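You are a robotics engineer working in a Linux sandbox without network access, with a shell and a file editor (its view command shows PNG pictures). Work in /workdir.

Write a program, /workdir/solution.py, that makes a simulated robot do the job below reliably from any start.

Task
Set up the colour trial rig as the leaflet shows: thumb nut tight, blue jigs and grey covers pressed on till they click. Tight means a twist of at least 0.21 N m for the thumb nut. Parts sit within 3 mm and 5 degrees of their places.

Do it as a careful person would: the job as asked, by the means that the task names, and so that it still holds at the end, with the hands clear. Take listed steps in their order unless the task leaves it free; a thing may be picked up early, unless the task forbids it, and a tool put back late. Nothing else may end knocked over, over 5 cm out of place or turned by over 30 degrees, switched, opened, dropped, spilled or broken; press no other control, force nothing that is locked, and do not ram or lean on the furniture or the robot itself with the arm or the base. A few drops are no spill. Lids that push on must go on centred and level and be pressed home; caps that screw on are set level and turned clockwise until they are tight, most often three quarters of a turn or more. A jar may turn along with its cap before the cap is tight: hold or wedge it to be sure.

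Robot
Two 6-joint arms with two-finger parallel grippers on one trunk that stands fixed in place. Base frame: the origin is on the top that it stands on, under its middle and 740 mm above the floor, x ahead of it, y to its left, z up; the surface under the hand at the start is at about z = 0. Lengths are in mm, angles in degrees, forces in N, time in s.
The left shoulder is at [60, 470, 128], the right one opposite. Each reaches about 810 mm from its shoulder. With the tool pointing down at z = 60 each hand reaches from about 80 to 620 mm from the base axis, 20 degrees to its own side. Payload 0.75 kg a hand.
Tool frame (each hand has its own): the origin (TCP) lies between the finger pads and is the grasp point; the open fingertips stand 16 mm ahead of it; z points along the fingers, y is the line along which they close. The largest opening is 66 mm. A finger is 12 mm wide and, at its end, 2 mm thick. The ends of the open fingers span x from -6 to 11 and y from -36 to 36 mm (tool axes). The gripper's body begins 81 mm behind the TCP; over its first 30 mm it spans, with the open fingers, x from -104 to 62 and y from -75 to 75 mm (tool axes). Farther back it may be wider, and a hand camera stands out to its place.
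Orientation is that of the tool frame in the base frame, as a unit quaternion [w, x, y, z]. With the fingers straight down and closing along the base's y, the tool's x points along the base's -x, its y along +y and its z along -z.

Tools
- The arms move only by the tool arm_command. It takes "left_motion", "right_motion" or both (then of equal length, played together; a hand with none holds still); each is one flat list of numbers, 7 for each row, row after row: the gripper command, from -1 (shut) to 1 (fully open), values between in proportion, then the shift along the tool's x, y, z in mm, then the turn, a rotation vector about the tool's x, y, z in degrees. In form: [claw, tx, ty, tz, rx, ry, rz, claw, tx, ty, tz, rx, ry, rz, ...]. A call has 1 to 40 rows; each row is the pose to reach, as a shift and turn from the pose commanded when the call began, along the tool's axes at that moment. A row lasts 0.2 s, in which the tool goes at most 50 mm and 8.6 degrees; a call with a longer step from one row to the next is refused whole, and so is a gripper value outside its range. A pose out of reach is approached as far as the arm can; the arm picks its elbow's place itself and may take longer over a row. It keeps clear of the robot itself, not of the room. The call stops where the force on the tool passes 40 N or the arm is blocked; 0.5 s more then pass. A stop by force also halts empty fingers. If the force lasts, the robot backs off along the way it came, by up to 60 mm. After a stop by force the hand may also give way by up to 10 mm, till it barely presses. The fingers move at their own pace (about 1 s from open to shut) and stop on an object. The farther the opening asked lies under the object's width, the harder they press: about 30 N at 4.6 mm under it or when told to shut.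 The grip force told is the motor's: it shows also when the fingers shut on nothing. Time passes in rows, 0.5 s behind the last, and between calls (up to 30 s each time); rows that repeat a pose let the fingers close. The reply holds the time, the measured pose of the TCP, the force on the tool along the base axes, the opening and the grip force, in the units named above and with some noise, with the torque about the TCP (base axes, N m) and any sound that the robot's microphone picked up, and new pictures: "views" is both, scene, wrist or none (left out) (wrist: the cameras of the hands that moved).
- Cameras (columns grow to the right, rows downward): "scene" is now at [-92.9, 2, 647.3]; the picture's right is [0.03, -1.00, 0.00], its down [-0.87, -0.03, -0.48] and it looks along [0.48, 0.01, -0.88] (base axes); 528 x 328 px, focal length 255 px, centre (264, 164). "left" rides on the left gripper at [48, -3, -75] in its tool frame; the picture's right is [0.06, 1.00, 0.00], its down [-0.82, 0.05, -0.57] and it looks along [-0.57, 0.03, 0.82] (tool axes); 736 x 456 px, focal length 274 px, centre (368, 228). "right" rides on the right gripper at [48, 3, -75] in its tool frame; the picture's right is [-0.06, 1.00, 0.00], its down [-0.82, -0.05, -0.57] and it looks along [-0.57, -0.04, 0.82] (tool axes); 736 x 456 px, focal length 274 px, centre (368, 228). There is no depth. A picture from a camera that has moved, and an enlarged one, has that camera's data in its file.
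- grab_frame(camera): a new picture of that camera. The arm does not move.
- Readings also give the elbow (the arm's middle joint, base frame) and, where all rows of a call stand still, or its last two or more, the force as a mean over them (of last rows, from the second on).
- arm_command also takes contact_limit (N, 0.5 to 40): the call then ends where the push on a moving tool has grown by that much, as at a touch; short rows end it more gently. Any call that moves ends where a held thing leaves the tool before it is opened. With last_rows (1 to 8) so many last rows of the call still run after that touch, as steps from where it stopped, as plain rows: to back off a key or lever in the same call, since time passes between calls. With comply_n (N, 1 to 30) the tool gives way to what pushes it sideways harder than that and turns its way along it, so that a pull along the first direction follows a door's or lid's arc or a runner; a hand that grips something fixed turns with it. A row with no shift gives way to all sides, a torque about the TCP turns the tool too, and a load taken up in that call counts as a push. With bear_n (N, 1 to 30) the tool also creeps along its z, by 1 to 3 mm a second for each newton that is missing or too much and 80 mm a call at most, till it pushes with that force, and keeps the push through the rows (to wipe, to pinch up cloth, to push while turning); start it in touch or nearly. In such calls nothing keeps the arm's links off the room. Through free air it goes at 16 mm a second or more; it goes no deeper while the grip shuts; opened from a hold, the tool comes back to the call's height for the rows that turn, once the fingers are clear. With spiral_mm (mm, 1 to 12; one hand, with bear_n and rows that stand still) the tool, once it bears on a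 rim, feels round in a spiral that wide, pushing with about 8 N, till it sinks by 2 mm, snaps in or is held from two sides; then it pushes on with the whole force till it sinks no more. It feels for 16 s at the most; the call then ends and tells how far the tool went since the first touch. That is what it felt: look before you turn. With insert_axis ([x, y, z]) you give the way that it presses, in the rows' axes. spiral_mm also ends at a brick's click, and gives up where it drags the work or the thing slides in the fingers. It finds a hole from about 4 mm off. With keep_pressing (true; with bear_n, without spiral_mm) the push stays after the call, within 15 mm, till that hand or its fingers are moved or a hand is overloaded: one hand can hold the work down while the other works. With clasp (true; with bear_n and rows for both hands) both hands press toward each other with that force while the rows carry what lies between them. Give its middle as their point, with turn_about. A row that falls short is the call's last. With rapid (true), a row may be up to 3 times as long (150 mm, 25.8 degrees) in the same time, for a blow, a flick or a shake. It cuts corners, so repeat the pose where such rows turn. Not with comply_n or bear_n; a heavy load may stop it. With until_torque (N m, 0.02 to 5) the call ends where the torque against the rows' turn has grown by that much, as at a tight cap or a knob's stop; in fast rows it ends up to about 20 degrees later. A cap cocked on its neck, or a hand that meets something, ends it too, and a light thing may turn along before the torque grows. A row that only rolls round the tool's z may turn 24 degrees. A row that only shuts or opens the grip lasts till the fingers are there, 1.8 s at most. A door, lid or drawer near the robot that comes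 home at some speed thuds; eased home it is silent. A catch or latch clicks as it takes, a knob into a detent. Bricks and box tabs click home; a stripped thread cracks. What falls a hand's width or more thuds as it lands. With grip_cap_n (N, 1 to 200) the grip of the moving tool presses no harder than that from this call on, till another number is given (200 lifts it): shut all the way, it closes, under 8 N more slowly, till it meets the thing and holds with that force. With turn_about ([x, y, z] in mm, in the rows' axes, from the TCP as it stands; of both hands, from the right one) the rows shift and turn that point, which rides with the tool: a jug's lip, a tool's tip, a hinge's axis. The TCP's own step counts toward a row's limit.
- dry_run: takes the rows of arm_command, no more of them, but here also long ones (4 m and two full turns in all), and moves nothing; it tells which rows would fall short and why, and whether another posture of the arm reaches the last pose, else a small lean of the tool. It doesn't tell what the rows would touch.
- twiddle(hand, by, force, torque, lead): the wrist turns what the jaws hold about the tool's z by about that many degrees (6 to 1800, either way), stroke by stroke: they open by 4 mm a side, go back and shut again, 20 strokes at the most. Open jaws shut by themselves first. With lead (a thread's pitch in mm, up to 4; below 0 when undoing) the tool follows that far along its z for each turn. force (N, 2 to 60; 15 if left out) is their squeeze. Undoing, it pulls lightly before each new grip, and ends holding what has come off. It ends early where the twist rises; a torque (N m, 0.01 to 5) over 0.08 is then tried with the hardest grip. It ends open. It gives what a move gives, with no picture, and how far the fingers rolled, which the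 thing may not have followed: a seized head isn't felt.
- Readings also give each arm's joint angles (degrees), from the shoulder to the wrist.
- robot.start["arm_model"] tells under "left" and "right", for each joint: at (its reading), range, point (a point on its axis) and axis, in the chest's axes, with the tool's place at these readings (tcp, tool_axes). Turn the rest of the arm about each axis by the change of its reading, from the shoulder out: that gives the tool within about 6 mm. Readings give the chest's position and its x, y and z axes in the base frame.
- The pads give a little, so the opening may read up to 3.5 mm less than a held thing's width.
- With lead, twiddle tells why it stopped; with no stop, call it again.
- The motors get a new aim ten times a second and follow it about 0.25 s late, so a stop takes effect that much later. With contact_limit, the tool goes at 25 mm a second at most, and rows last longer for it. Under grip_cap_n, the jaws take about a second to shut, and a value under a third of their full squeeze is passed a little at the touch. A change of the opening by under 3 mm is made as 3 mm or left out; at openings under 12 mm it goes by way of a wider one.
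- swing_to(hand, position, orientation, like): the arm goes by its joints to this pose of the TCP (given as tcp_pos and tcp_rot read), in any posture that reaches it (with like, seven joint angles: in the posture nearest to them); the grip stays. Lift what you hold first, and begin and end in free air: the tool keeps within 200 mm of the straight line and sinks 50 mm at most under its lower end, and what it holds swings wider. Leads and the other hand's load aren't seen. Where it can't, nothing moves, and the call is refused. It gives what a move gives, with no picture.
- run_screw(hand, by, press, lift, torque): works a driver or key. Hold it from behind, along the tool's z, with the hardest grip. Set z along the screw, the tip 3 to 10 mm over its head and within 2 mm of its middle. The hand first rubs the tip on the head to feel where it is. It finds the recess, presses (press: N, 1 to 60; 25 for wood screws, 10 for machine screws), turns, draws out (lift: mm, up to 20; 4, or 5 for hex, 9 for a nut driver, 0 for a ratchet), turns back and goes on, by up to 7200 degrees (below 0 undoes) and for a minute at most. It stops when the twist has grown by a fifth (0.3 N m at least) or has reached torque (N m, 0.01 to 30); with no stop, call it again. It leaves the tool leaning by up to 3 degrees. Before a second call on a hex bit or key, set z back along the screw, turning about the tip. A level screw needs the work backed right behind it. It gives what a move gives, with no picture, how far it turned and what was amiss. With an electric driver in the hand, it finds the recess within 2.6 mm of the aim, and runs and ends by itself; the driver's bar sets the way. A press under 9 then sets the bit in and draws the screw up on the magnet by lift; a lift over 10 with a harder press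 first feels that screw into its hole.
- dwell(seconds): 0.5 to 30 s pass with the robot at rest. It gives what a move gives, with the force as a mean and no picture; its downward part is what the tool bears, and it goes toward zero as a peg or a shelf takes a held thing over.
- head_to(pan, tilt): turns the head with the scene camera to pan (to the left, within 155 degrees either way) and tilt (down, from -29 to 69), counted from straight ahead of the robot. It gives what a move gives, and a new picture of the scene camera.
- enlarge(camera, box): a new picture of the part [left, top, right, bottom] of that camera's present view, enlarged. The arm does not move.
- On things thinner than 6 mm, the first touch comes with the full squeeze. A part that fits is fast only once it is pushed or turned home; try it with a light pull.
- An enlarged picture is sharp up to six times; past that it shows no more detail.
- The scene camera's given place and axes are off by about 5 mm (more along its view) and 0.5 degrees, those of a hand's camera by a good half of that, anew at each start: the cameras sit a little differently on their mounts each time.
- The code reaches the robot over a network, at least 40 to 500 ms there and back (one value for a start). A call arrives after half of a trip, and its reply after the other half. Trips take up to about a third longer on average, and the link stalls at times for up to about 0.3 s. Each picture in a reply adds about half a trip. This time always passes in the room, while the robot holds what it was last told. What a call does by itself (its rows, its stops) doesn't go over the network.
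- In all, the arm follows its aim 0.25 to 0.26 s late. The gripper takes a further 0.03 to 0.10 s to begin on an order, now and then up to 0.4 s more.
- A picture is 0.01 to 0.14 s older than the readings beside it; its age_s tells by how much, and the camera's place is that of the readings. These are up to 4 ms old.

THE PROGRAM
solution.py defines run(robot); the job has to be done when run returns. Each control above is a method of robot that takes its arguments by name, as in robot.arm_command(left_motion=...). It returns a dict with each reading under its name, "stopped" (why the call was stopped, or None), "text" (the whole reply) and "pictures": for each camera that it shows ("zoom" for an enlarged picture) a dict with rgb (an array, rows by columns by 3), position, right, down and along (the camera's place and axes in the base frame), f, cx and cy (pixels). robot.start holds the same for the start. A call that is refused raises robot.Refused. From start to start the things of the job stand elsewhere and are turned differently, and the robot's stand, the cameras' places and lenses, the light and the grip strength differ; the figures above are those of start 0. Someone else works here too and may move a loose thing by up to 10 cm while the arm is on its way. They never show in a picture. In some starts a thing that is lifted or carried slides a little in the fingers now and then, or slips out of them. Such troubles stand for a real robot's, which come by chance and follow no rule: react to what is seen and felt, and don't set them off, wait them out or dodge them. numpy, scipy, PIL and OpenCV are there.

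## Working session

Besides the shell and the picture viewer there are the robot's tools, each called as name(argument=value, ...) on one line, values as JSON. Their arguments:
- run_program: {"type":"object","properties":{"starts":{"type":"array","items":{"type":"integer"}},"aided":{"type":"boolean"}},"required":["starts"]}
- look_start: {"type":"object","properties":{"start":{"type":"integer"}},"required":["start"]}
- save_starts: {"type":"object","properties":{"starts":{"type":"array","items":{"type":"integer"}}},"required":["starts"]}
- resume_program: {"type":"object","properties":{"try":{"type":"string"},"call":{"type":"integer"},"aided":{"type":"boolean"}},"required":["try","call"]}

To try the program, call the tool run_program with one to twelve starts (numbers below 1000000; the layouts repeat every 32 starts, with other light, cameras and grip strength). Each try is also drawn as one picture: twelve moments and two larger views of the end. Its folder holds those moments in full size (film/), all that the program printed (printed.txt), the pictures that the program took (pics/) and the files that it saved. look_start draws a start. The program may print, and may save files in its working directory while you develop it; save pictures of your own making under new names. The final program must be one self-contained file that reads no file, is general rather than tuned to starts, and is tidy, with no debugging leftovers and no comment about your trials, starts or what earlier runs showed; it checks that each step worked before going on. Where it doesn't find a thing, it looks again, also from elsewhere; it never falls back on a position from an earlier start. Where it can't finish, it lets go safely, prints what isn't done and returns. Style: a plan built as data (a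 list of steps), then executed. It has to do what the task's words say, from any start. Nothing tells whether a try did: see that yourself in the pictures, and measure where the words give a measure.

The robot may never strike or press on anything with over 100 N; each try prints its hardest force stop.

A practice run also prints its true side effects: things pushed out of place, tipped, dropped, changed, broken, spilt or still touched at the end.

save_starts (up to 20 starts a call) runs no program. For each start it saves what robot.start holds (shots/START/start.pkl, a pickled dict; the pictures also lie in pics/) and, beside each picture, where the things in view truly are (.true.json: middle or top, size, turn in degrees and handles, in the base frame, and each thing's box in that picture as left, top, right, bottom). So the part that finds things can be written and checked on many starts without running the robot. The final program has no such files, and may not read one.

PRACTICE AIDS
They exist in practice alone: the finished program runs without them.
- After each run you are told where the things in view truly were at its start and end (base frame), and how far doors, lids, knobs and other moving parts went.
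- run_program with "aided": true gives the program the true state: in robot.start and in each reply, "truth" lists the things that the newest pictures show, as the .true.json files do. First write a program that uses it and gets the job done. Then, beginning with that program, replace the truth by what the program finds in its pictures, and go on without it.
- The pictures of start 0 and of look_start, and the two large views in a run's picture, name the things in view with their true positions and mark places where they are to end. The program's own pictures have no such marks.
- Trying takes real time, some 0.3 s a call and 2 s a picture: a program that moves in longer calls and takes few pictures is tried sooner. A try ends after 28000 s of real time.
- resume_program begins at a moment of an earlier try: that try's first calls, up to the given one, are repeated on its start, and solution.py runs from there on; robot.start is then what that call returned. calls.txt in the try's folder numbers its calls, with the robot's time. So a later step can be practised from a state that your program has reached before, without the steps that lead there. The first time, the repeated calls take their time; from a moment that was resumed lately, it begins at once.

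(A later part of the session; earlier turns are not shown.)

```bash
cd /workdir; ls; wc -l src/*; cat src/a_geometry.py src/b_shapes.py
```

```text
dev
pics
runs
shots
solution.py
src
start0
    96 src/a_geometry.py
   108 src/b_shapes.py
   169 src/c_parts.py
   186 src/d_vision.py
   240 src/e_arm.py
    86 src/f_calibration.py
   277 src/g_planning.py
   245 src/h_survey.py
   237 src/i_cell.py
   195 src/j_skills.py
   288 src/k_assembly.py
    94 src/l_plan.py
  2221 total
import collections
import contextlib
import functools
import itertools

import cv2
import numpy as np
from scipy import ndimage
from scipy.optimize import least_squares
from scipy.spatial import ConvexHull, cKDTree
from scipy.spatial.transform import Rotation

# --------------------------------------------------------------------------
# Rigid transforms (4 x 4, mm and degrees)
# --------------------------------------------------------------------------

UP = np.array([0.0, 0.0, 1.0])


def pose(R=None, p=(0, 0, 0)):
    T = np.eye(4)
    if R is not None:
        T[:3, :3] = R
    T[:3, 3] = p
    return T


def shift(x=0.0, y=0.0, z=0.0):
    return pose(None, (x, y, z))


def _turn(degrees, i, j):
    c, s = np.cos(np.radians(degrees)), np.sin(np.radians(degrees))
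    T = np.eye(4)
    T[i, i], T[i, j], T[j, i], T[j, j] = c, -s, s, c
    return T


def rx(degrees):
    return _turn(degrees, 1, 2)


def ry(degrees):
    return _turn(degrees, 2, 0)


def rz(degrees):
    return _turn(degrees, 0, 1)


def inv(T):
    return pose(T[:3, :3].T, -T[:3, :3].T @ T[:3, 3])


def apply(T, points):
    return np.asarray(points, float) @ T[:3, :3].T + T[:3, 3]


def from_twist(v):
    """A shift v[:3] and a rotation vector v[3:] as a transform."""
    return pose(cv2.Rodrigues(np.radians(np.asarray(v[3:], float)))[0], v[:3])


def to_twist(T):
    return np.r_[T[:3, 3], Rotation.from_matrix(T[:3, :3]).as_rotvec(degrees=True)]


def unit(v):
    v = np.asarray(v, float)
    return v / np.maximum(np.linalg.norm(v, axis=-1, keepdims=True), 1e-9)


def wrap(degrees, period=360.0):
    return (degrees + period / 2) % period - period / 2


def heading(v):
    return float(np.degrees(np.arctan2(v[1], v[0])))


def angle_between(a, b):
    return float(np.degrees(np.arccos(np.clip(unit(a) @ unit(b), -1, 1))))


def swing(a, b):
    """The smallest rotation that takes direction a to direction b."""
    return from_twist(np.r_[0, 0, 0, unit(np.cross(a, b)) * angle_between(a, b)])


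def about(point, T):
    """The transform T, carried out about a point."""
    return shift(*point) @ T @ shift(*-np.asarray(point, float))


DOWN = ry(180)

# --------------------------------------------------------------------------
# Shapes: unions of convex solids, with the curves that show on them
# --------------------------------------------------------------------------


class Solid:
    """A convex body. Its tag names its material."""

    def __init__(self, points, tag):
        hull = ConvexHull(points)
        self.points = np.asarray(points, float)[hull.vertices]
        self.planes = np.unique(np.round(hull.equations, 5), axis=0)
        self.facets, self.normals = hull.points[hull.simplices], hull.equations[:, :3]
        self.low, self.high = self.points.min(0), self.points.max(0)
        self.centre = (self.low + self.high) / 2
        self.radius = np.linalg.norm(self.points - self.centre, axis=1).max()
        self.tag = tag

    def gap(self, points, reach):
        """How far the nearest of the points lies outside the body (reach at the most)."""
        near = points[np.all((points > self.low - reach) & (points < self.high + reach), axis=1)]
        return (near @ self.planes[:, :3].T + self.planes[:, 3]).max(1).min(initial=reach)

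    def surface(self, spacing):
        """Points spread over the body's faces, with their normals."""
        samples = []
        for facet, normal in zip(self.facets, self.normals):
            n = int(np.linalg.norm(facet - np.roll(facet, 1, 0), axis=1).max() / spacing * 1.5) + 1
            a, b = np.triu_indices(n + 1)
            samples.append(np.c_[np.c_[a, b - a, n - b] @ facet / n, np.tile(normal, (len(a), 1))])
        samples = np.random.default_rng(0).permutation(np.vstack(samples))
        return samples[np.unique(np.floor(samples[:, :3] / spacing), axis=0, return_index=True)[1]]

    def entry(self, eye, rays):
        """How far along each unit ray the body begins (inf where it is missed)."""
        out = np.full(len(rays), np.inf)
        to_centre = self.centre - eye
        near = to_centre @ to_centre - (rays @ to_centre) ** 2 < self.radius ** 2
        if near.any():
            slope = rays[near] @ self.planes[:, :3].T
            slope[np.abs(slope) < 1e-9] = 1e-9
            t = -(self.planes[:, :3] @ eye + self.planes[:, 3]) / slope
            first = np.where(slope < 0, t, 0).max(1)
            last = np.where(slope > 0, t, np.inf).min(1)
            out[near] = np.where(first < last, first, np.inf)
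        return out


class Shape:
    def __init__(self, solids, curves=(), spacing=3.0):
        self.solids, self.curves, self.spacing = list(solids), list(curves), spacing
        self.points = np.vstack([s.points for s in self.solids] + self.curves)
        self.centre = (self.points.min(0) + self.points.max(0)) / 2
        self.radius = np.linalg.norm(self.points - self.centre, axis=1).max()
        self.round = np.hypot(*self.points[:, :2].T).max() < 1.001 * np.abs(self.points[:, :2]).max(0).min()

    def gap(self, points, reach):
        return min(s.gap(points, reach) for s in self.solids) if len(points) else reach

    def cloud(self):
        return np.vstack([s.surface(self.spacing)[:, :3] for s in self.solids])

    def entry(self, T, eye, rays):
        """Distance to the shape at pose T along world rays, and the solid that is met."""
        eye, rays = apply(inv(T), eye), rays @ T[:3, :3]
        t = np.array([s.entry(eye, rays) for s in self.solids] + [np.full(len(rays), np.inf)])
        return t.min(0), t.argmin(0)


def joined(members):
    """One shape from (shape, pose) pairs."""
    return Shape([Solid(apply(T, s.points), s.tag) for shape, T in members for s in shape.solids],
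                 [apply(T, curve) for shape, T in members for curve in shape.curves])


def ring(radius, z, at=(0, 0), n=32):
    a = np.arange(n) * 2 * np.pi / n
    return np.c_[at[0] + radius * np.cos(a), at[1] + radius * np.sin(a), np.full(n, float(z))]


def turned(profile, tag, at=(0, 0), n=32):
    """A convex body of revolution from (radius, height) pairs."""
    return Solid(np.vstack([ring(r, z, at, n) for r, z in profile]), tag)


def corners(x, y, z):
    return np.array([(a, b, c) for a in x for b in y for c in z], float)


def box(x, y, z, tag):
    return Solid(corners(x, y, z), tag)


def circle(radius, z, at=(0, 0), n=32):
    return ring(radius, z, at, n)[np.r_[:n, 0]]


def bevelled(x, y, height, bevel, tag):
    a, b, inner = x - bevel, y - bevel, (bevel, height - bevel)
    return Solid(np.vstack([corners((-x, x), (-b, b), inner), corners((-a, a), (-y, y), inner),
                            corners((-a, a), (-b, b), (0, height))]), tag)


def arch(x, radius, z):
    """A half circle across y that bulges upward from height z."""
    a = np.radians(np.arange(0, 181, 18))
    return np.c_[np.full(len(a), float(x)), radius * np.cos(a), z + radius * np.sin(a)]
```

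```bash
cd /workdir; cat src/c_parts.py src/d_vision.py
```

```text
# --------------------------------------------------------------------------
# The hand and the things of the job
# --------------------------------------------------------------------------

FINGERTIP, PAD_MIDDLE = 16.3, 2.2
PINS = [(a * 42.43, b * 42.43) for b in (1, -1) for a in (1, -1)]
BOTH = (1, -1)


def finger_points(opening):
    sections = [((-2.3, 7.6), (0, 1.8), FINGERTIP), ((-11, 12.6), (0, 12.4), -8),
                ((-21, 19), (4, 26), -35), ((-27, 26), (8, 32), -75)]
    points = np.vstack([corners(x, y, [z]) for x, y, z in sections]) + (0, opening / 2, 0)
    return points, points * (1, -1, 1)


FINGER = Solid(finger_points(0)[0], "hand")
PALM = Shape([box((-28, 28), (-75, 75), (-100, -75), "hand"), box((20, 62), (-22, 22), (-105, -66), "hand"),
              box((-104, -20), (-23, 23), (-128, -83), "hand"), box((-42, 42), (-42, 42), (-235, -100), "hand")])


LIMB = Shape([box((-45, 45), (-45, 45), (0, 330), "hand")])


def trunk_shape():
    """The head's pole and the stands of the arms."""
    solids = [turned([(52, 0), (52, 20), (44, 60)], "hand"),
              Solid(np.vstack([ring(24, 60), ring(24, 520, (-110, 0))]), "hand")]
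    for y in (470, -470):
        solids += [turned([(r, 0), (r, top)], "hand", (60, y)) for r, top in ((112, 12), (77, 80), (52, 170))]
        solids.append(box((-130, 0), (y - 50, y + 50), (0, 80), "hand"))
    return Shape(solids, spacing=9)


TRUNK = trunk_shape()


def base_shape():
    posts = [(72, 0), (-72, 0), (0, 72), (0, -72)]
    solids = [bevelled(84.8, 84.8, 30, 2.6, "base"), turned([(5, 30), (5, 55)], "steel", n=16),
              turned([(4, 55), (4, 91), (3, 92)], "steel", n=16)]
    solids += [box((-11.8, 11.8), (side * 84.8, side * 107), (0, 3.7), "base") for side in BOTH]
    solids += [turned([(3.7, 30), (3.7, 51), (2.7, 52)], "steel", at, 16) for at in PINS]
    solids += [turned([(5, 30), (5, 55)], "steel", at, 16) for at in posts]
    return Shape(solids, [circle(5, 55, at, 16) for at in posts], 5)


def rack_shape():
    pins = [turned([(3.3, 10), (3.3, 34), (2.3, 35)], "steel", (0, 52 * k), 12) for k in (-1.5, -0.5, 0.5, 1.5)]
    return Shape([bevelled(30, 99.5, 10, 2, "black")] + pins, spacing=4)


def tyre(radius):
    return turned([(radius - 1.4, 0), (radius, 1.4), (radius, 10.5), (radius - 1.4, 11.9)], "black")


def spindle_shape():
    return Shape([tyre(24), turned([(19.9, 11.9), (19.9, 12)], "steel"),
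                  turned([(9, 12), (9, 48), (6.3, 50.7)], "steel", n=24),
                  turned([(3.4, 50.7), (3.4, 80), (2.4, 81)], "steel", n=16)])


def jig_shape():
    """The stem runs along z and the head along x; the head's long wall is on the +y side."""
    neck = [corners((-4.8, 4.8), (-3, 3), [40.6]), corners((-6, 6), (5.9, 8.9), [63.2]),
            corners((-7.7, 7.7), (6, 10), [67.3])]
    wall = [corners((-26.6, 26.6), (8, 10), [67.3]), corners((-32.8, 32.8), (8, 9.2), (69.8, 81)),
            corners((-28.6, 28.6), (8, 10), (69.8, 90.2))]
    solids = [turned([(6.15, 0), (6.15, 40.6)], "stem", n=16), Solid(np.vstack(neck[:2]), "jig"),
              Solid(np.vstack(neck[1:]), "jig"), Solid(np.vstack(wall), "jig")]
    for side in BOTH:
        barrel = [arch(8, 10, 90), arch(28.6, 10, 90), arch(32.9, 7.9, 90),
                  corners((8, 28.6), (-10, 10), [81]), corners([32.8], (-9, 9), [81])]
        solids.append(Solid(np.vstack(barrel) * (side, 1, 1), "jig"))
    return Shape(solids)


def cover_shape():
    """Standing on its four feet, with its length along x."""
    profile = ((31, 10.8), (31, 12.6), (34, 11.8), (35.7, 10.5), (35.7, 9.5))
    crown = np.array([arch(side * x, radius, 18.7) for side in BOTH for x, radius in profile])
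    wall = np.vstack([corners((-31, 31), (10.8, 12.6), (2.9, 18.7)), corners((-35.7, 35.7), (9.6, 11.4), (2.9, 18.7))])
    foot = np.vstack([corners((20.5, 31), (10.8, 12.6), (2.9, 5)), corners((26, 32.4), (10.8, 12.6), [0]),
                      corners([35.7], (9.6, 11.4), (3, 5))])
    return Shape([Solid(crown[:, k:k + 3].reshape(-1, 3), "cover") for k in range(0, 10, 2)]
                 + [Solid(wall * (1, side, 1), "cover") for side in BOTH]
                 + [Solid(foot * (end, side, 1), "cover") for end in BOTH for side in BOTH])


class Grasp:
    """A tool pose in a thing's frame: a point of the thing lies between the pads, depth behind their tips.
    A rough grasp is only for moving the thing about on the table."""

    def __init__(self, point, turn, depth, width, cost=0.0, rough=False):
        self.T = shift(*point) @ turn @ DOWN @ shift(-PAD_MIDDLE, 0, depth - FINGERTIP)
        self.width, self.cost, self.rough = width, cost, rough


def from_above(height, depth, width, yaws=(0,), leans=(0, 10, -10, 20, -20, 30, -30, -40), along=0.0, rough=False):
    return [Grasp((along, 0, height), rz(yaw) @ ry(lean), depth - abs(lean) / 20, width, abs(lean) / 12, rough)
            for yaw in yaws for lean in leans]


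def across_channel(edge, centre, radius, slant, depth, places, leans):
    """Grasps of a channel on its side, between the upper wall's edge (y, z) and the round back (z, radius).
    The tool slants toward the back."""
    side, a = np.sign(edge[0]), np.radians(slant)
    width = radius + abs(edge[0]) * np.sin(a) + (centre - edge[1]) * np.cos(a)
    y, z = (0, centre) + (radius - width / 2) * np.array([-side * np.sin(a), np.cos(a)])
    return [Grasp((along, y, z), rx(side * (slant - 90)) @ rz(yaw) @ ry(lean), depth - abs(lean) / 10, width,
                  2 - slant / 15 + abs(lean) / 10 + abs(along) / 10, True)
            for along in places for yaw in (0, 180) for lean in leans]


def toppled(tilt, shape):
    """The shape lying on the table, tipped about its x."""
    T = rx(tilt) @ shift(*-shape.centre)
    return shift(z=-apply(T, shape.points)[:, 2].min()) @ T


class Kind:
    """tilts are the ways it can lie on a table, the handiest first; turns are the yaws that leave it the same."""

    def __init__(self, name, shape, colour, count=1, grasps=(), tilts=(0,), turns=range(0, 360, 15), usual=(0,)):
        self.name, self.shape, self.colour, self.count = name, shape, colour, count
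        self.grasps, self.tilts, self.turns, self.usual = grasps, tilts, turns, usual

    def lie(self, T):
        """The tilt that a thing at pose T is nearest to."""
        return min(self.tilts, key=lambda tilt: min(angle_between((T @ rz(yaw))[2, :3], rx(tilt)[2, :3])
                                                    for yaw in self.turns))


STEEP = (40, 48, -48, 56, -56, 64, -64)
BASE = Kind("base", base_shape(), "base", turns=(0, 180))
RACK = Kind("rack", rack_shape(), "black", turns=(0, 180))
LEAFLET = Kind("leaflet", Shape([Solid(np.vstack([corners((0, 190), (-210, 210), [0]),
                                                  corners([150], (-210, 210), [260])]), "paper")], spacing=10),
               "paper", turns=(0,))
WHEEL = Kind("drive wheel", Shape([tyre(35.6), turned([(30.9, 11.9), (30.9, 12)], "red"),
                                   turned([(12, 12), (12, 24.1)], "red")], [circle(5.4, 24.1)]),
             "red", 1, from_above(19.5, 5, 24))
SPINDLE = Kind("wheel spindle", spindle_shape(), "steel", 4,
               from_above(35, 10, 18) + from_above(35, 8, 18, leans=STEEP, rough=True), (0, 106.6))
SHIELD = Kind("spray shield", Shape([box((-80, 80), (-80, 80), (0, 2.3), "white"),
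                                     turned([(13.9, 2.3), (13.9, 18.6)], "white")],
                                    [circle(4.6, 18.6)] + [circle(10.5, 2.3, at) for at in PINS], 4),
              "white", 1, from_above(11.5, 6.5, 27.8, range(0, 90, 15)), turns=(0, 90, 180, 270))
NUT = Kind("thumb nut", Shape([turned([(13, 0), (14.4, 2), (14.4, 15.2)], "brass")], [circle(4.4, 15.2), circle(14.35, 15.2)]),
           "brass", 1, from_above(8.5, 5.5, 29.6) + from_above(7.6, 6, 29.6, leans=STEEP, rough=True), (0, 90))
CONE = Kind("drip cone", Shape([turned([(18.9, 0), (18.9, 2), (13, 9)], "yellow"),
                                turned([(13, 9), (13, 20)], "yellow")], [circle(9.5, 20), circle(9.5, 0)]),
            "yellow", 4, from_above(15.5, 5, 26) + from_above(15.5, 6, 26, leans=STEEP, rough=True)
            + [Grasp((0, 0, 1), rx(180) @ ry(lean), 3.5, 37.8, 4, True) for lean in (30, -30, 42, -42)], (0, 108, 180))
JIG = Kind("trial jig", jig_shape(), "jig", 4,
           [Grasp((0, 0, at), rz(yaw) @ ry(-lean), 3.5, 12.3, abs(lean - 50) / 10 + abs(at - 29) / 6)
            for at in (29, 34, 22) for lean in (50, 56, 63, 70) for yaw in (90, -90)]
           + [Grasp((0, 0, at), rz(yaw) @ ry(way * lean), 3.5, 12.3, 1 + abs(lean - 90) / 12 + abs(at - 34) / 6, True)
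              for at in (34, 22, 10) for lean in (90, 72, 108, 125) for yaw in (90, -90) for way in BOTH]
           + [g for edge in ((10, 67.3), (-10, 81)) for slant, depth in ((0, 5), (20, 3))
              for g in across_channel(edge, 90, 10, slant, depth, (19, -19), (0, 25, -25))],
           (87.4, -86.8), (0,), (87.4, -86.8))
COVER = Kind("primed cover", cover_shape(), "cover", 4, from_above(19, 6, 25.2)
             + across_channel((12.6, 2.9), 18.7, 12.6, 30, 2, [0], [0])
             + [g for slant, depth in ((15, 5.5), (0, 10.4))
                for g in across_channel((12.6, 2.9), 18.7, 12.6, slant, depth, (0, 13, -13), (0, 20, -20, 35, -35))],
             (0, 90), (0, 180), (90,))
FIXTURES = (BASE, LEAFLET, RACK)
PARTS = (WHEEL, SPINDLE, SHIELD, NUT, CONE, JIG, COVER)
# --------------------------------------------------------------------------
# Pictures, and fitting shapes to their edges
# --------------------------------------------------------------------------


def camera_pose(picture):
    axes = np.c_[picture["right"], picture["down"], picture["along"]]
    return pose(Rotation.from_matrix(axes).as_matrix(), picture["position"])


class View:
    """A picture with the pose T of its camera; screens are (shape, pose) pairs that hide things."""

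    def __init__(self, picture, T):
        self.rgb = np.ascontiguousarray(picture["rgb"][..., :3])
        self.f, self.c = float(picture["f"]), np.array([picture["cx"], picture["cy"]], float)
        self.size = np.array(self.rgb.shape[1::-1])
        self.T = T
        self.blocked = np.zeros(self.rgb.shape[:2], bool)
        self.screens = []
        self.smooth = cv2.GaussianBlur(self.rgb.astype(np.float32), (0, 0), 0.8)
        self.level = cv2.GaussianBlur(self.smooth.mean(2), (0, 0), 6) + 20

    @property
    def eye(self):
        return self.T[:3, 3]

    def project(self, points):
        q = (np.asarray(points, float) - self.eye) @ self.T[:3, :3]
        return self.c + self.f * q[..., :2] / np.maximum(q[..., 2:], 1.0)

    def depth(self, points):
        return (np.asarray(points, float) - self.eye) @ self.T[:3, 2]

    def rays(self, pixels):
        d = (np.asarray(pixels, float) - self.c) / self.f
        return unit(np.concatenate([d, np.ones_like(d[..., :1])], -1) @ self.T[:3, :3].T)

    def on_level(self, pixels, z):
        d = self.rays(pixels)
        return self.eye + d * ((z - self.eye[2]) / np.minimum(d[..., 2:], -1e-3))

    def shows(self, pixels, border=2):
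        ok = np.all((pixels > border) & (pixels < self.size - border), -1)
        i = np.clip(pixels, 0, self.size - 1).astype(int)
        return ok & ~self.blocked[i[..., 1], i[..., 0]]

    def sample(self, image, pixels):
        p = np.asarray(pixels, np.float32) - 0.5
        grid = p.reshape(-1, p.shape[-2], 2) if p.ndim > 2 else p[None]
        out = cv2.remap(image, grid, None, cv2.INTER_LINEAR, borderMode=cv2.BORDER_REPLICATE)
        return out.reshape(p.shape[:-1] + image.shape[2:])


def colour_of(rgb):
    """Logarithmic brightness, red over green and blue over green."""
    r, g, b = cv2.split(np.log(cv2.GaussianBlur(rgb.astype(np.float32), (0, 0), 0.8) + 14))
    return cv2.merge([(r + g + b) / 3, r - g, b - g])


def outline(shape, T, view, spacing, others=()):
    """Points of the shape's visible edges (its own frame), their normals in the picture,
    and the materials on their inner and outer sides."""
    eye = apply(inv(T), view.eye)
    loops = []
    for solid in shape.solids:
        world = apply(T, solid.points)
        if view.depth(world).min() > 8:
            order = cv2.convexHull(view.project(world).astype(np.float32), returnPoints=False)[:, 0]
            loops.append((solid.points[np.r_[order, order[0]]], solid))
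    loops += [(curve, None) for curve in shape.curves if view.depth(apply(T, curve)).min() > 8]
    points, normals, owners = [], [], []
    for line, solid in loops:
        uv = view.project(apply(T, line))
        run = np.r_[0, np.cumsum(np.linalg.norm(np.diff(uv, axis=0), axis=1))]
        at = np.arange(spacing / 2, min(run[-1], 4000), spacing)
        k = np.clip(np.searchsorted(run, at) - 1, 0, len(line) - 2)
        part = ((at - run[k]) / np.maximum(run[k + 1] - run[k], 1e-9))[:, None]
        along = unit(uv[k + 1] - uv[k])
        points.append(line[k] * (1 - part) + line[k + 1] * part)
        normals.append(np.c_[along[:, 1], -along[:, 0]])
        owners += [solid.tag if solid else "curve"] * len(at)
    if not owners:
        return np.zeros((0, 3)), np.zeros((0, 2)), np.zeros(0, str), np.zeros(0, str)
    points, normals, owners = np.vstack(points), np.vstack(normals), np.array(owners)
    uv = view.project(apply(T, points))
    keep = view.shows(uv)
    points, normals, owners, uv = points[keep], normals[keep], owners[keep], uv[keep]
    distance = np.linalg.norm(points - eye, axis=1)
    beside = view.rays(uv + normals * (0.25 * view.f / distance)[:, None])
    reach, met = shape.entry(T, view.eye, beside)
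    behind = np.where(np.isfinite(reach), np.array([s.tag for s in shape.solids] + [""])[met], "")
    seam = (reach < distance + 1.5) & (behind == owners)
    keep = (reach > distance - 1.5) & ~seam
    for other, place in list(others) + view.screens:
        keep &= other.entry(place, view.eye, beside)[0] > distance - 1.5
    return points[keep], normals[keep], owners[keep], behind[keep]


CONTRAST = np.array([[1 / 3, 2, 0], [1 / 3, -2, -2], [1 / 3, 0, 2]], np.float32)


def edge_profiles(view, uv, normals, reach):
    """The colour step at each pixel along the normals, from -reach to reach."""
    steps = np.arange(-reach - 1, reach + 2)
    pixels = uv[:, None] + steps[None, :, None] * normals[:, None]
    colours = view.sample(view.smooth, pixels) @ CONTRAST
    clear = view.shows(pixels, 1)
    gain = (clear[:, 2:] & clear[:, :-2]) / view.sample(view.level, pixels[:, 1:-1])
    return (colours[:, 2:] - colours[:, :-2]) * gain[..., None]


def nearest_edges(strength, spread):
    """For each profile the offset and strength of its likeliest edge."""
    reach = strength.shape[1] // 2
    offsets = np.arange(1 - reach, reach)
    left, mid, right = strength[:, :-2], strength[:, 1:-1], strength[:, 2:]
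    merit = np.where((mid >= left) & (mid > right), mid / (mid + 0.25), 0) * np.exp(-0.5 * (offsets / spread) ** 2)
    k = merit.argmax(1)
    rows = np.arange(len(k))
    a, b, c = left[rows, k], mid[rows, k], right[rows, k]
    fine = np.clip(0.5 * (a - c) / np.minimum(a - 2 * b + c, -1e-6), -0.5, 0.5)
    return offsets[k] + fine, np.where(merit[rows, k] > 0, b, 0)


def pixel_jacobian(view, world, normals, frame):
    """How far edge points move along their normals for a twist (mm, degrees) given in a frame."""
    q = (world - view.eye) @ view.T[:3, :3]
    g = np.c_[normals, -(normals * q[:, :2]).sum(1) / q[:, 2]] * (view.f / q[:, 2:])
    g = g @ view.T[:3, :3].T @ frame[:3, :3]
    return np.c_[g, np.radians(np.cross(apply(inv(frame), world), g))]


class Fit:
    """A pose found in pictures: support is the share of its outline that lies on edges."""

    def __init__(self, T, support, count, information):
        self.T, self.support, self.count, self.information = T, support, count, information


def fit(shape, start, views, sigma, reaches=(10, 6, 4, 3, 3), others=(), frame=None):
    """Refines a pose. sigma bounds the shift and turn away from the start, in a frame or else at the shape's middle."""
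    frame = shift(*apply(start, shape.centre)) if frame is None else frame
    own = inv(frame) @ start
    to_frame = np.kron(np.eye(2), own[:3, :3])
    to_frame[:3, 3:] = np.radians(np.cross(own[:3, 3], own[:3, :3].T)).T
    stiffness = to_frame.T @ np.diag(1 / np.square(sigma)) @ to_frame + np.diag([0] * 5 + [1e4 * shape.round])
    T, information, hits = start, np.zeros((6, 6)), np.zeros(0)
    for reach in reaches:
        rows, gaps, weights = [], [], []
        for view in views:
            points, normals, inner, outer = outline(shape, T, view, 4.0, others)
            if len(points) == 0:
                continue
            world = apply(T, points)
            steps = edge_profiles(view, view.project(world), normals, reach)
            gap, strength = nearest_edges(np.linalg.norm(steps, axis=2), 0.6 * reach)
            rows.append(pixel_jacobian(view, world, normals, T))
            gaps.append(gap)
            weights.append(np.clip((strength - 0.03) / 0.12, 0, 1))
        if not rows:
            return Fit(T, 0.0, 0, np.zeros((6, 6)))
        J, gap, weight = np.vstack(rows), np.concatenate(gaps), np.concatenate(weights)
        away, step = to_twist(inv(start) @ T), np.zeros(6)
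        for scale in np.geomspace(0.6 * reach, max(0.15 * reach, 0.6), 6):
            w = weight / (1 + ((gap - J @ step) / scale) ** 2) ** 2
            information = J.T @ (J * w[:, None]) / 2
            step = np.linalg.solve(information + stiffness, J.T @ (w * gap) / 2 - stiffness @ away)
        T = T @ from_twist(step)
        hits = weight * (np.abs(gap - J @ step) < 1.3)
    return Fit(T, float(hits.mean()), len(hits), information)


def best_offset(shape, T, view, reach, others=()):
    """The shift in pixels that lays the shape's outline best on the picture's edges."""
    points, normals, _, _ = outline(shape, T, view, 5.0, others)
    if len(points) < 10:
        return np.zeros(2)
    uv = view.project(apply(T, points))
    steps = np.clip(np.linalg.norm(edge_profiles(view, uv, normals, int(1.5 * reach) + 1), axis=2), 0, 0.25)
    steps = ndimage.gaussian_filter1d(steps, 1.5, axis=1)
    grid = np.mgrid[-reach:reach + 1, -reach:reach + 1].reshape(2, -1).T
    k = np.rint(grid @ normals.T).astype(int) + steps.shape[1] // 2
    return grid[steps[np.arange(len(uv)), k].sum(1).argmax()].astype(float)
```

```bash
cd /workdir; cat src/e_arm.py src/f_calibration.py
```

```text
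# --------------------------------------------------------------------------
# The arms
# --------------------------------------------------------------------------

JOINT_LOW = np.array([-175, -104, 2, -175, -105, -175.0])
JOINT_HIGH = np.array([175, 70, 178, 175, 126, 175.0])
JOINT_STIFFNESS = np.array([43, 265, 227, 10.4, 37, 10.4])  # N m per radian
JOINT_PLAY = np.array([0.12, 1.1, 0.39, 0.11, 0.15, 0.135])  # half the dead band of friction, degrees
UPPER_ARM, FOREARM, WRIST_TO_TCP = (59.55, 0, 300), 300, 199.7
FULL_OPENING = 66.0


class Trouble(Exception):
    """A step did not go as meant."""


class Stopped(Trouble):
    """The robot ended a move before its last row."""


class Arm:
    """One arm: its kinematics, its calibration and moves that allow for its friction."""

    def __init__(self, robot, name):
        self.robot, self.name = robot, name
        self.side = 1 if name == "right" else -1
        self.shoulder = np.array([60.0, -470.0 * self.side, 128.0])
        self.offsets, self.stand, self.clicks = np.zeros(6), np.zeros(3), 0
        self.read(robot.start)
        self.mount = inv(self.tool(self.joints)) @ camera_pose(robot.start["pictures"][name])
        self.given_mount = self.mount
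        self.command = self.tool(self.joints)
        self.sag = np.zeros(6)
        self.doubt = np.diag(np.square(np.r_[3, 3, 3, 1, 1, 1, 0.05, 0.3, 0.3, 0.15, 0.15, 0.1]))
        self.opening = FULL_OPENING
        self.calibrated = False
        self.load = None

    # Kinematics

    def frames(self, q):
        s = self.side
        waist = shift(*(self.shoulder + self.stand)) @ rz(s * q[0])
        shoulder = waist @ ry(q[1])
        elbow = shoulder @ shift(*UPPER_ARM) @ ry(q[2])
        forearm = elbow @ shift(z=FOREARM) @ rz(s * q[3])
        wrist = forearm @ ry(q[4])
        return waist, shoulder, elbow, forearm, wrist, wrist @ rz(s * q[5]) @ shift(z=WRIST_TO_TCP)

    def tool(self, q):
        return self.frames(q)[-1]

    def jacobian(self, q):
        """The TCP's shift (mm) and turn (degrees), in base axes, for a degree of each joint."""
        frames, s = self.frames(q), self.side
        axes = np.array([F[:3, k] * sign for F, k, sign in zip(frames, (2, 1, 1, 2, 1, 2), (s, 1, 1, s, 1, s))])
        levers = frames[-1][:3, 3] - np.array([F[:3, 3] for F in frames])
        return np.vstack([np.radians(np.cross(axes, levers)).T, axes.T])

    def solve(self, T, margin=4.0):
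        """The joint angles for a tool pose, or None where it is out of comfortable reach."""
        w = T[:3, 3] - T[:3, 2] * WRIST_TO_TCP - self.shoulder - self.stand
        upper, crank = np.linalg.norm(UPPER_ARM), np.arctan2(UPPER_ARM[0], UPPER_ARM[2])
        cosine = (w @ w - upper ** 2 - FOREARM ** 2) / (2 * upper * FOREARM)
        if abs(cosine) > np.cos(np.radians(3 * margin)) or np.hypot(w[0], w[1]) < 20 * margin:
            return None
        bend = np.arccos(cosine)
        lean = np.arctan2(np.hypot(w[0], w[1]), w[2]) - np.arctan2(FOREARM * np.sin(bend), upper + FOREARM * cosine)
        waist, lift, elbow = heading(w), np.degrees(lean - crank), np.degrees(bend + crank)
        M = (rz(waist) @ ry(lift + elbow))[:3, :3].T @ T[:3, :3]
        q = np.array([self.side * waist, lift, elbow, self.side * heading(M[:, 2]), angle_between(M[:, 2], UP),
                      self.side * heading((-M[2, 0], M[2, 1]))])
        inside = np.all((q > JOINT_LOW + margin) & (q < JOINT_HIGH - margin)) and q[4] > 4 * margin
        return q if inside else None

    def posture(self, T):
        q = self.solve(T, 0.5)
        if q is None:
            raise Trouble("the %s arm cannot reach" % self.name)
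        return q

    # Readings

    def read(self, reply):
        name = self.name
        q = np.delete(reply[name + "_joint angles"], 2)
        w, x, y, z = reply[name + "_tcp_rot"]
        T, J = self.tool(q), self.jacobian(q) / np.array([0.12, 0.12, 0.12, 0.08, 0.08, 0.08])[:, None]
        turn = Rotation.from_quat([x, y, z, w]) * Rotation.from_matrix(T[:3, :3]).inv()
        gap = np.r_[(reply[name + "_tcp_pos"] + self.stand - T[:3, 3]) / 0.12, turn.as_rotvec(degrees=True) / 0.08]
        self.joints = q + np.linalg.solve(J.T @ J + np.eye(6) / 0.04 ** 2, J.T @ gap)
        self.width = reply[name + "_gripper_width"]
        self.squeeze = reply[name + "_grasp_force"]
        self.force = np.array(reply.get(name + "_mean force", reply[name + "_wrist_force"]))
        self.moment = np.array(reply[name + "_moment"])
        self.reply = reply
        self.listen(reply)

    def listen(self, reply):
        self.clicks += any(sound in str(reply.get("heard")) for sound in ("snap", "click"))

    @property
    def q(self):
        return self.joints + self.offsets

    @property
    def pose(self):
        return self.tool(self.q)

    # Motion

    def send(self, aims, opening=None, **options):
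        """Plays a list of poses as rows."""
        self.opening = self.opening if opening is None else float(np.clip(opening, 0, FULL_OPENING))
        poses = []
        for last, aim in zip([self.command] + aims, aims):
            step = to_twist(inv(last) @ aim)
            count = int(max(np.linalg.norm(step[:3]) / 46, np.linalg.norm(step[3:]) / 8.2)) + 1
            poses += [last @ from_twist(step * (k + 1) / count) for k in range(count)]
        for first in range(0, len(poses), 40):
            part, origin = poses[first:first + 40], inv(self.command)
            rows = [[2 * self.opening / FULL_OPENING - 1, *to_twist(origin @ T)] for T in part]
            self.read(self.robot.arm_command(**{self.name + "_motion": np.ravel(rows).tolist()}, **options))
            if self.reply["stopped"] or "out of reach" in self.reply["text"]:
                self.lose_track(5)
                raise Stopped("the %s arm stopped: %s" % (self.name, self.reply["stopped"] or "out of reach"))
            self.command = part[-1]
            self.blur(0.37, 0.12)

    def lever(self):
        """How a twist about the shoulder shows at the commanded TCP."""
        A = np.eye(6)
        A[:3, 3:] = np.radians(np.cross(np.eye(3), self.command[:3, 3] - self.shoulder)).T
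        return A

    def blur(self, mm, degrees):
        spread = np.linalg.inv(self.lever()) * np.repeat((mm, degrees), 3)
        self.doubt[:6, :6] += spread @ spread.T

    def lose_track(self, mm):
        """The robot has changed its command by itself, to about one that holds the tool where it is."""
        self.command = self.tool(self.joints - self.droop(self.q) + self.sag)
        self.doubt[:6, :], self.doubt[:, :6] = 0, 0
        self.blur(mm, mm / 6)

    def learn(self, goal, lead, travel):
        """A Kalman step: a miss is put down to the command having drifted, and to the joints' sag."""
        self.doubt[6:, 6:] += np.diag(np.square(min(travel, 60) * np.array([0, 0.6, 0.6, 0.6, 0.6, 0.2]) / 1000))
        H = np.c_[np.linalg.solve(self.jacobian(self.joints), self.lever()), -np.eye(6)]
        noise = 0.04 + self.dead_band(goal) * np.where(np.abs(lead) == 1, 0.03, 0.8)
        gain = self.doubt @ H.T @ np.linalg.inv(H @ self.doubt @ H.T + np.diag(noise ** 2))
        change = gain @ (self.q - goal)
        self.doubt -= gain @ H @ self.doubt
        self.command = about(self.shoulder, from_twist(change[:6])) @ self.command
        self.sag += change[6:]

    def dead_band(self, q):
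        """How far each joint's aim has to lead before it moves; the shoulder's grows with its load."""
        upper, fore = np.radians(q[1]), np.radians(q[1] + q[2])
        load = 0.66 * np.sin(upper) + 0.115 * np.cos(upper) + 0.355 * np.sin(fore)
        return JOINT_PLAY * [1, max(abs(load), 0.25), 1, 1, 1, 1]

    def droop(self, q):
        """How far the weight of the arm bends each joint away from its aim."""
        upper, fore, T = np.radians(q[1]), np.radians(q[1] + q[2]), self.tool(q)
        by_hand, by_camera = np.cross(T[:3, [2, 0]].T, -UP) @ self.jacobian(q)[3:]
        by_arm = (0, 0.97 * np.sin(upper) + 0.12 * np.cos(upper) + 0.47 * np.sin(fore), 0.35 * np.sin(fore), 0, 0, 0)
        return by_arm + by_hand * (0, 0.1, 0.07, 0.41, -0.3, 0) - by_camera * (0, 0, 0, 0.1, 0, 0.2)

    def follow(self, path, opening=None, free=True, push=(0, 0, 0), rest=1, **options):
        """Goes through true joint angles, aiming past each by the friction and by a wanted push."""
        trail, aims = [self.q] * 3 + list(path), []
        for q, earlier in zip(path, trail):
            load = np.degrees(np.degrees(self.jacobian(q)[:3].T) @ push / 1000 / JOINT_STIFFNESS)
            lead = np.clip((load if np.any(push) else q - earlier) / 0.04, -1, 1)
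            aims.append(self.tool(q - self.offsets - self.droop(q) + self.sag + self.dead_band(q) * lead + load))
        self.send(aims + aims[-1:] * rest, opening, **options)
        if free:
            self.learn(path[-1], lead, np.abs(path[-1] - trail[0])[1:5].max())

    def line(self, T, step=25.0):
        """Joint angles along the straight way to T, slowing down at the end."""
        start = self.pose
        twist = to_twist(inv(start) @ T)
        rows = max(np.linalg.norm(twist[:3]) / step, np.linalg.norm(twist[3:]) / 7)
        path = [self.posture(start @ from_twist(twist * share)) for share in eased(rows)]
        if np.abs(np.diff([self.q] + path, axis=0)).max() > 40:
            raise Trouble("the %s wrist cannot follow" % self.name)
        return path

    def glide(self, T, step=25.0, **options):
        self.follow(self.line(T, step), **options)

    def sweep(self, stops, **options):
        """Goes by the joints through a list of postures."""
        path, last = [], self.q
        for q in stops:
            along = [self.tool(p) for p in np.linspace(last, q, 9)]
            steps = np.array([to_twist(inv(a) @ b) for a, b in zip(along, along[1:])])
            rows = 8 * max(np.linalg.norm(steps[:, :3], axis=1).max() / 40, np.linalg.norm(steps[:, 3:], axis=1).max() / 7.5)
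            path += [last + (q - last) * share for share in eased(rows)]
            last = q
        self.follow(path, **options)

    def settle(self, T, across, along, tries=4):
        """Corrects the tool's place by the readings, till it is within so many mm across and along the vertical."""
        for _ in range(tries):
            error = self.pose[:3, 3] - T[:3, 3]
            if np.hypot(*error[:2]) < across and abs(error[2]) < along:
                return
            self.glide(T)

    def set_opening(self, opening, most=200):
        self.send([self.command] * 3, opening, grip_cap_n=most)

    def limbs(self):
        """The arm's bulk, as (shape, pose) pairs."""
        frames = self.frames(self.q)
        return [(LIMB, frames[1]), (LIMB, frames[2]), (PALM, frames[-1])]

    def picture(self):
        reply = self.robot.grab_frame(camera=self.name)
        self.listen(reply)
        return reply["pictures"][self.name]

    def holds(self):
        """Whether the load is still between the fingers."""
        self.read(self.robot.dwell(seconds=0.5))
        return self.load is not None and self.width > self.load.origin.grasp.width - 7


def eased(rows):
    """Shares of a way of so many rows, with shorter steps at both ends."""
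    if rows < 0.15:
        return np.ones(1)
    count = int(np.ceil(rows))
    steps = np.r_[[0.5] * (count > 1), np.ones(max(count - 1, 1)), 0.45, 0.12]
    return np.cumsum(steps) / steps.sum()


# --------------------------------------------------------------------------
# Hand cameras, and calibration of the arms by what they see
# --------------------------------------------------------------------------

GAZE = unit([-0.36, 0, 0.93])  # a line of sight in the tool's axes that the fingers leave free


def hand_view(arm, picture):
    """The picture of a hand camera, with the fingers masked."""
    view = View(picture, arm.pose @ arm.mount)
    mask = np.zeros(view.blocked.shape, np.uint8)
    for finger in finger_points(arm.width):
        edges = np.vstack([np.linspace(a, b, 8) for a in finger for b in finger])
        world = apply(arm.pose, edges)
        pixels = view.project(world[view.depth(world) > 15]).astype(np.int32)
        cv2.fillConvexPoly(mask, cv2.convexHull(pixels), 1)
    grow = int((4 if arm.calibrated else 12) * view.f / 274) * 2 + 1
    view.blocked = cv2.dilate(mask, np.ones((grow, grow), np.uint8)) > 0
    return view


def gazing(arm, target, distance, azimuth, tilt, roll):
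    """The tool pose that looks at a point from a side, with the camera rolled about its line of sight."""
    T = rz(azimuth) @ ry(tilt) @ rz(roll) @ DOWN @ swing(GAZE, UP)
    return shift(*(target - apply(T, arm.mount[:3, 3] + GAZE * distance))) @ T


def seek_landmark(shape, T, view, reach):
    """Finds a large shape although the camera may be turned by some degrees."""
    fits = []
    for roll in (0, -3.5, 3.5) if reach > 20 else (0,):
        guess = about(view.eye, from_twist(np.r_[0, 0, 0, view.T[:3, 2] * roll])) @ T
        middle = view.project(apply(guess, shape.centre))
        moved = middle + best_offset(shape, guess, view, reach)
        guess = about(view.eye, swing(view.rays(middle), view.rays(moved))) @ guess
        fits.append(fit(shape, guess, [view], [15, 15, 15, 5, 5, 5], (12, 10, 8, 6, 4, 3, 3)))
    return max(fits, key=lambda found: found.support)


class Sighting:
    """A thing's pose as a hand camera saw it."""

    def __init__(self, arm, joints, thing, view, found):
        self.arm, self.joints, self.thing = arm, joints, thing
        self.seen = inv(view.T) @ found.T
        spread = np.linalg.inv(found.information + np.eye(6) * 1e-4) + np.diag([0.3] * 3 + [0.1] * 3) ** 2
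        self.whiten = np.linalg.cholesky(np.linalg.inv(spread)).T

    def misfit(self, offsets, mount, stand, T):
        tool = shift(*(stand - self.arm.stand)) @ self.arm.tool(self.joints + offsets)
        return self.whiten @ to_twist(inv(tool @ mount @ self.seen) @ T)


def adjust(arms, sightings):
    """Finds the joint offsets, the cameras' mounts and the landmarks' poses that explain the sightings."""
    things = list(dict.fromkeys(s.thing for s in sightings))
    sigma = np.r_[np.tile([1.5, 1, 1, 3, 3, 3, 2.2, 2.2, 2.2, 0.2, 0.2, 0.2, 4, 4, 0.5], len(arms)),
                  np.tile([5, 5, 0.4, 0.08, 0.08, 1], len(things))]

    def unpack(x):
        per_arm, per_thing = x[:15 * len(arms)].reshape(-1, 15), x[15 * len(arms):].reshape(-1, 6)
        return ({arm: (v[:6], arm.given_mount @ from_twist(v[6:12]), v[12:]) for arm, v in zip(arms, per_arm)},
                {thing: thing.surveyed @ from_twist(v) for thing, v in zip(things, per_thing)})

    def misfits(x):
        settings, poses = unpack(x)
        return np.array([s.misfit(*settings[s.arm], poses[s.thing]) for s in sightings])

    x, weights = np.zeros(len(sigma)), np.ones(len(sightings))
    for turn in range(7):
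        now = misfits(x)
        if turn < 3:
            J = np.array([(misfits(x + step) - now).ravel() / 0.01 for step in np.eye(len(x)) * 0.01]).T
        if turn > 0:
            weights = 1 / (1 + np.square(now).sum(1) / 25)
        w = np.repeat(weights, 6)
        x -= np.linalg.solve(J.T @ (J * w[:, None]) + np.diag(sigma ** -2.0), J.T @ (w * now.ravel()) + x / sigma ** 2)
    settings, poses = unpack(x)
    result = np.linalg.norm(misfits(x), axis=1)
    for arm, setting in settings.items():
        arm.offsets, arm.mount, arm.stand = setting
    for thing, T in poses.items():
        thing.T = T
    return result
```

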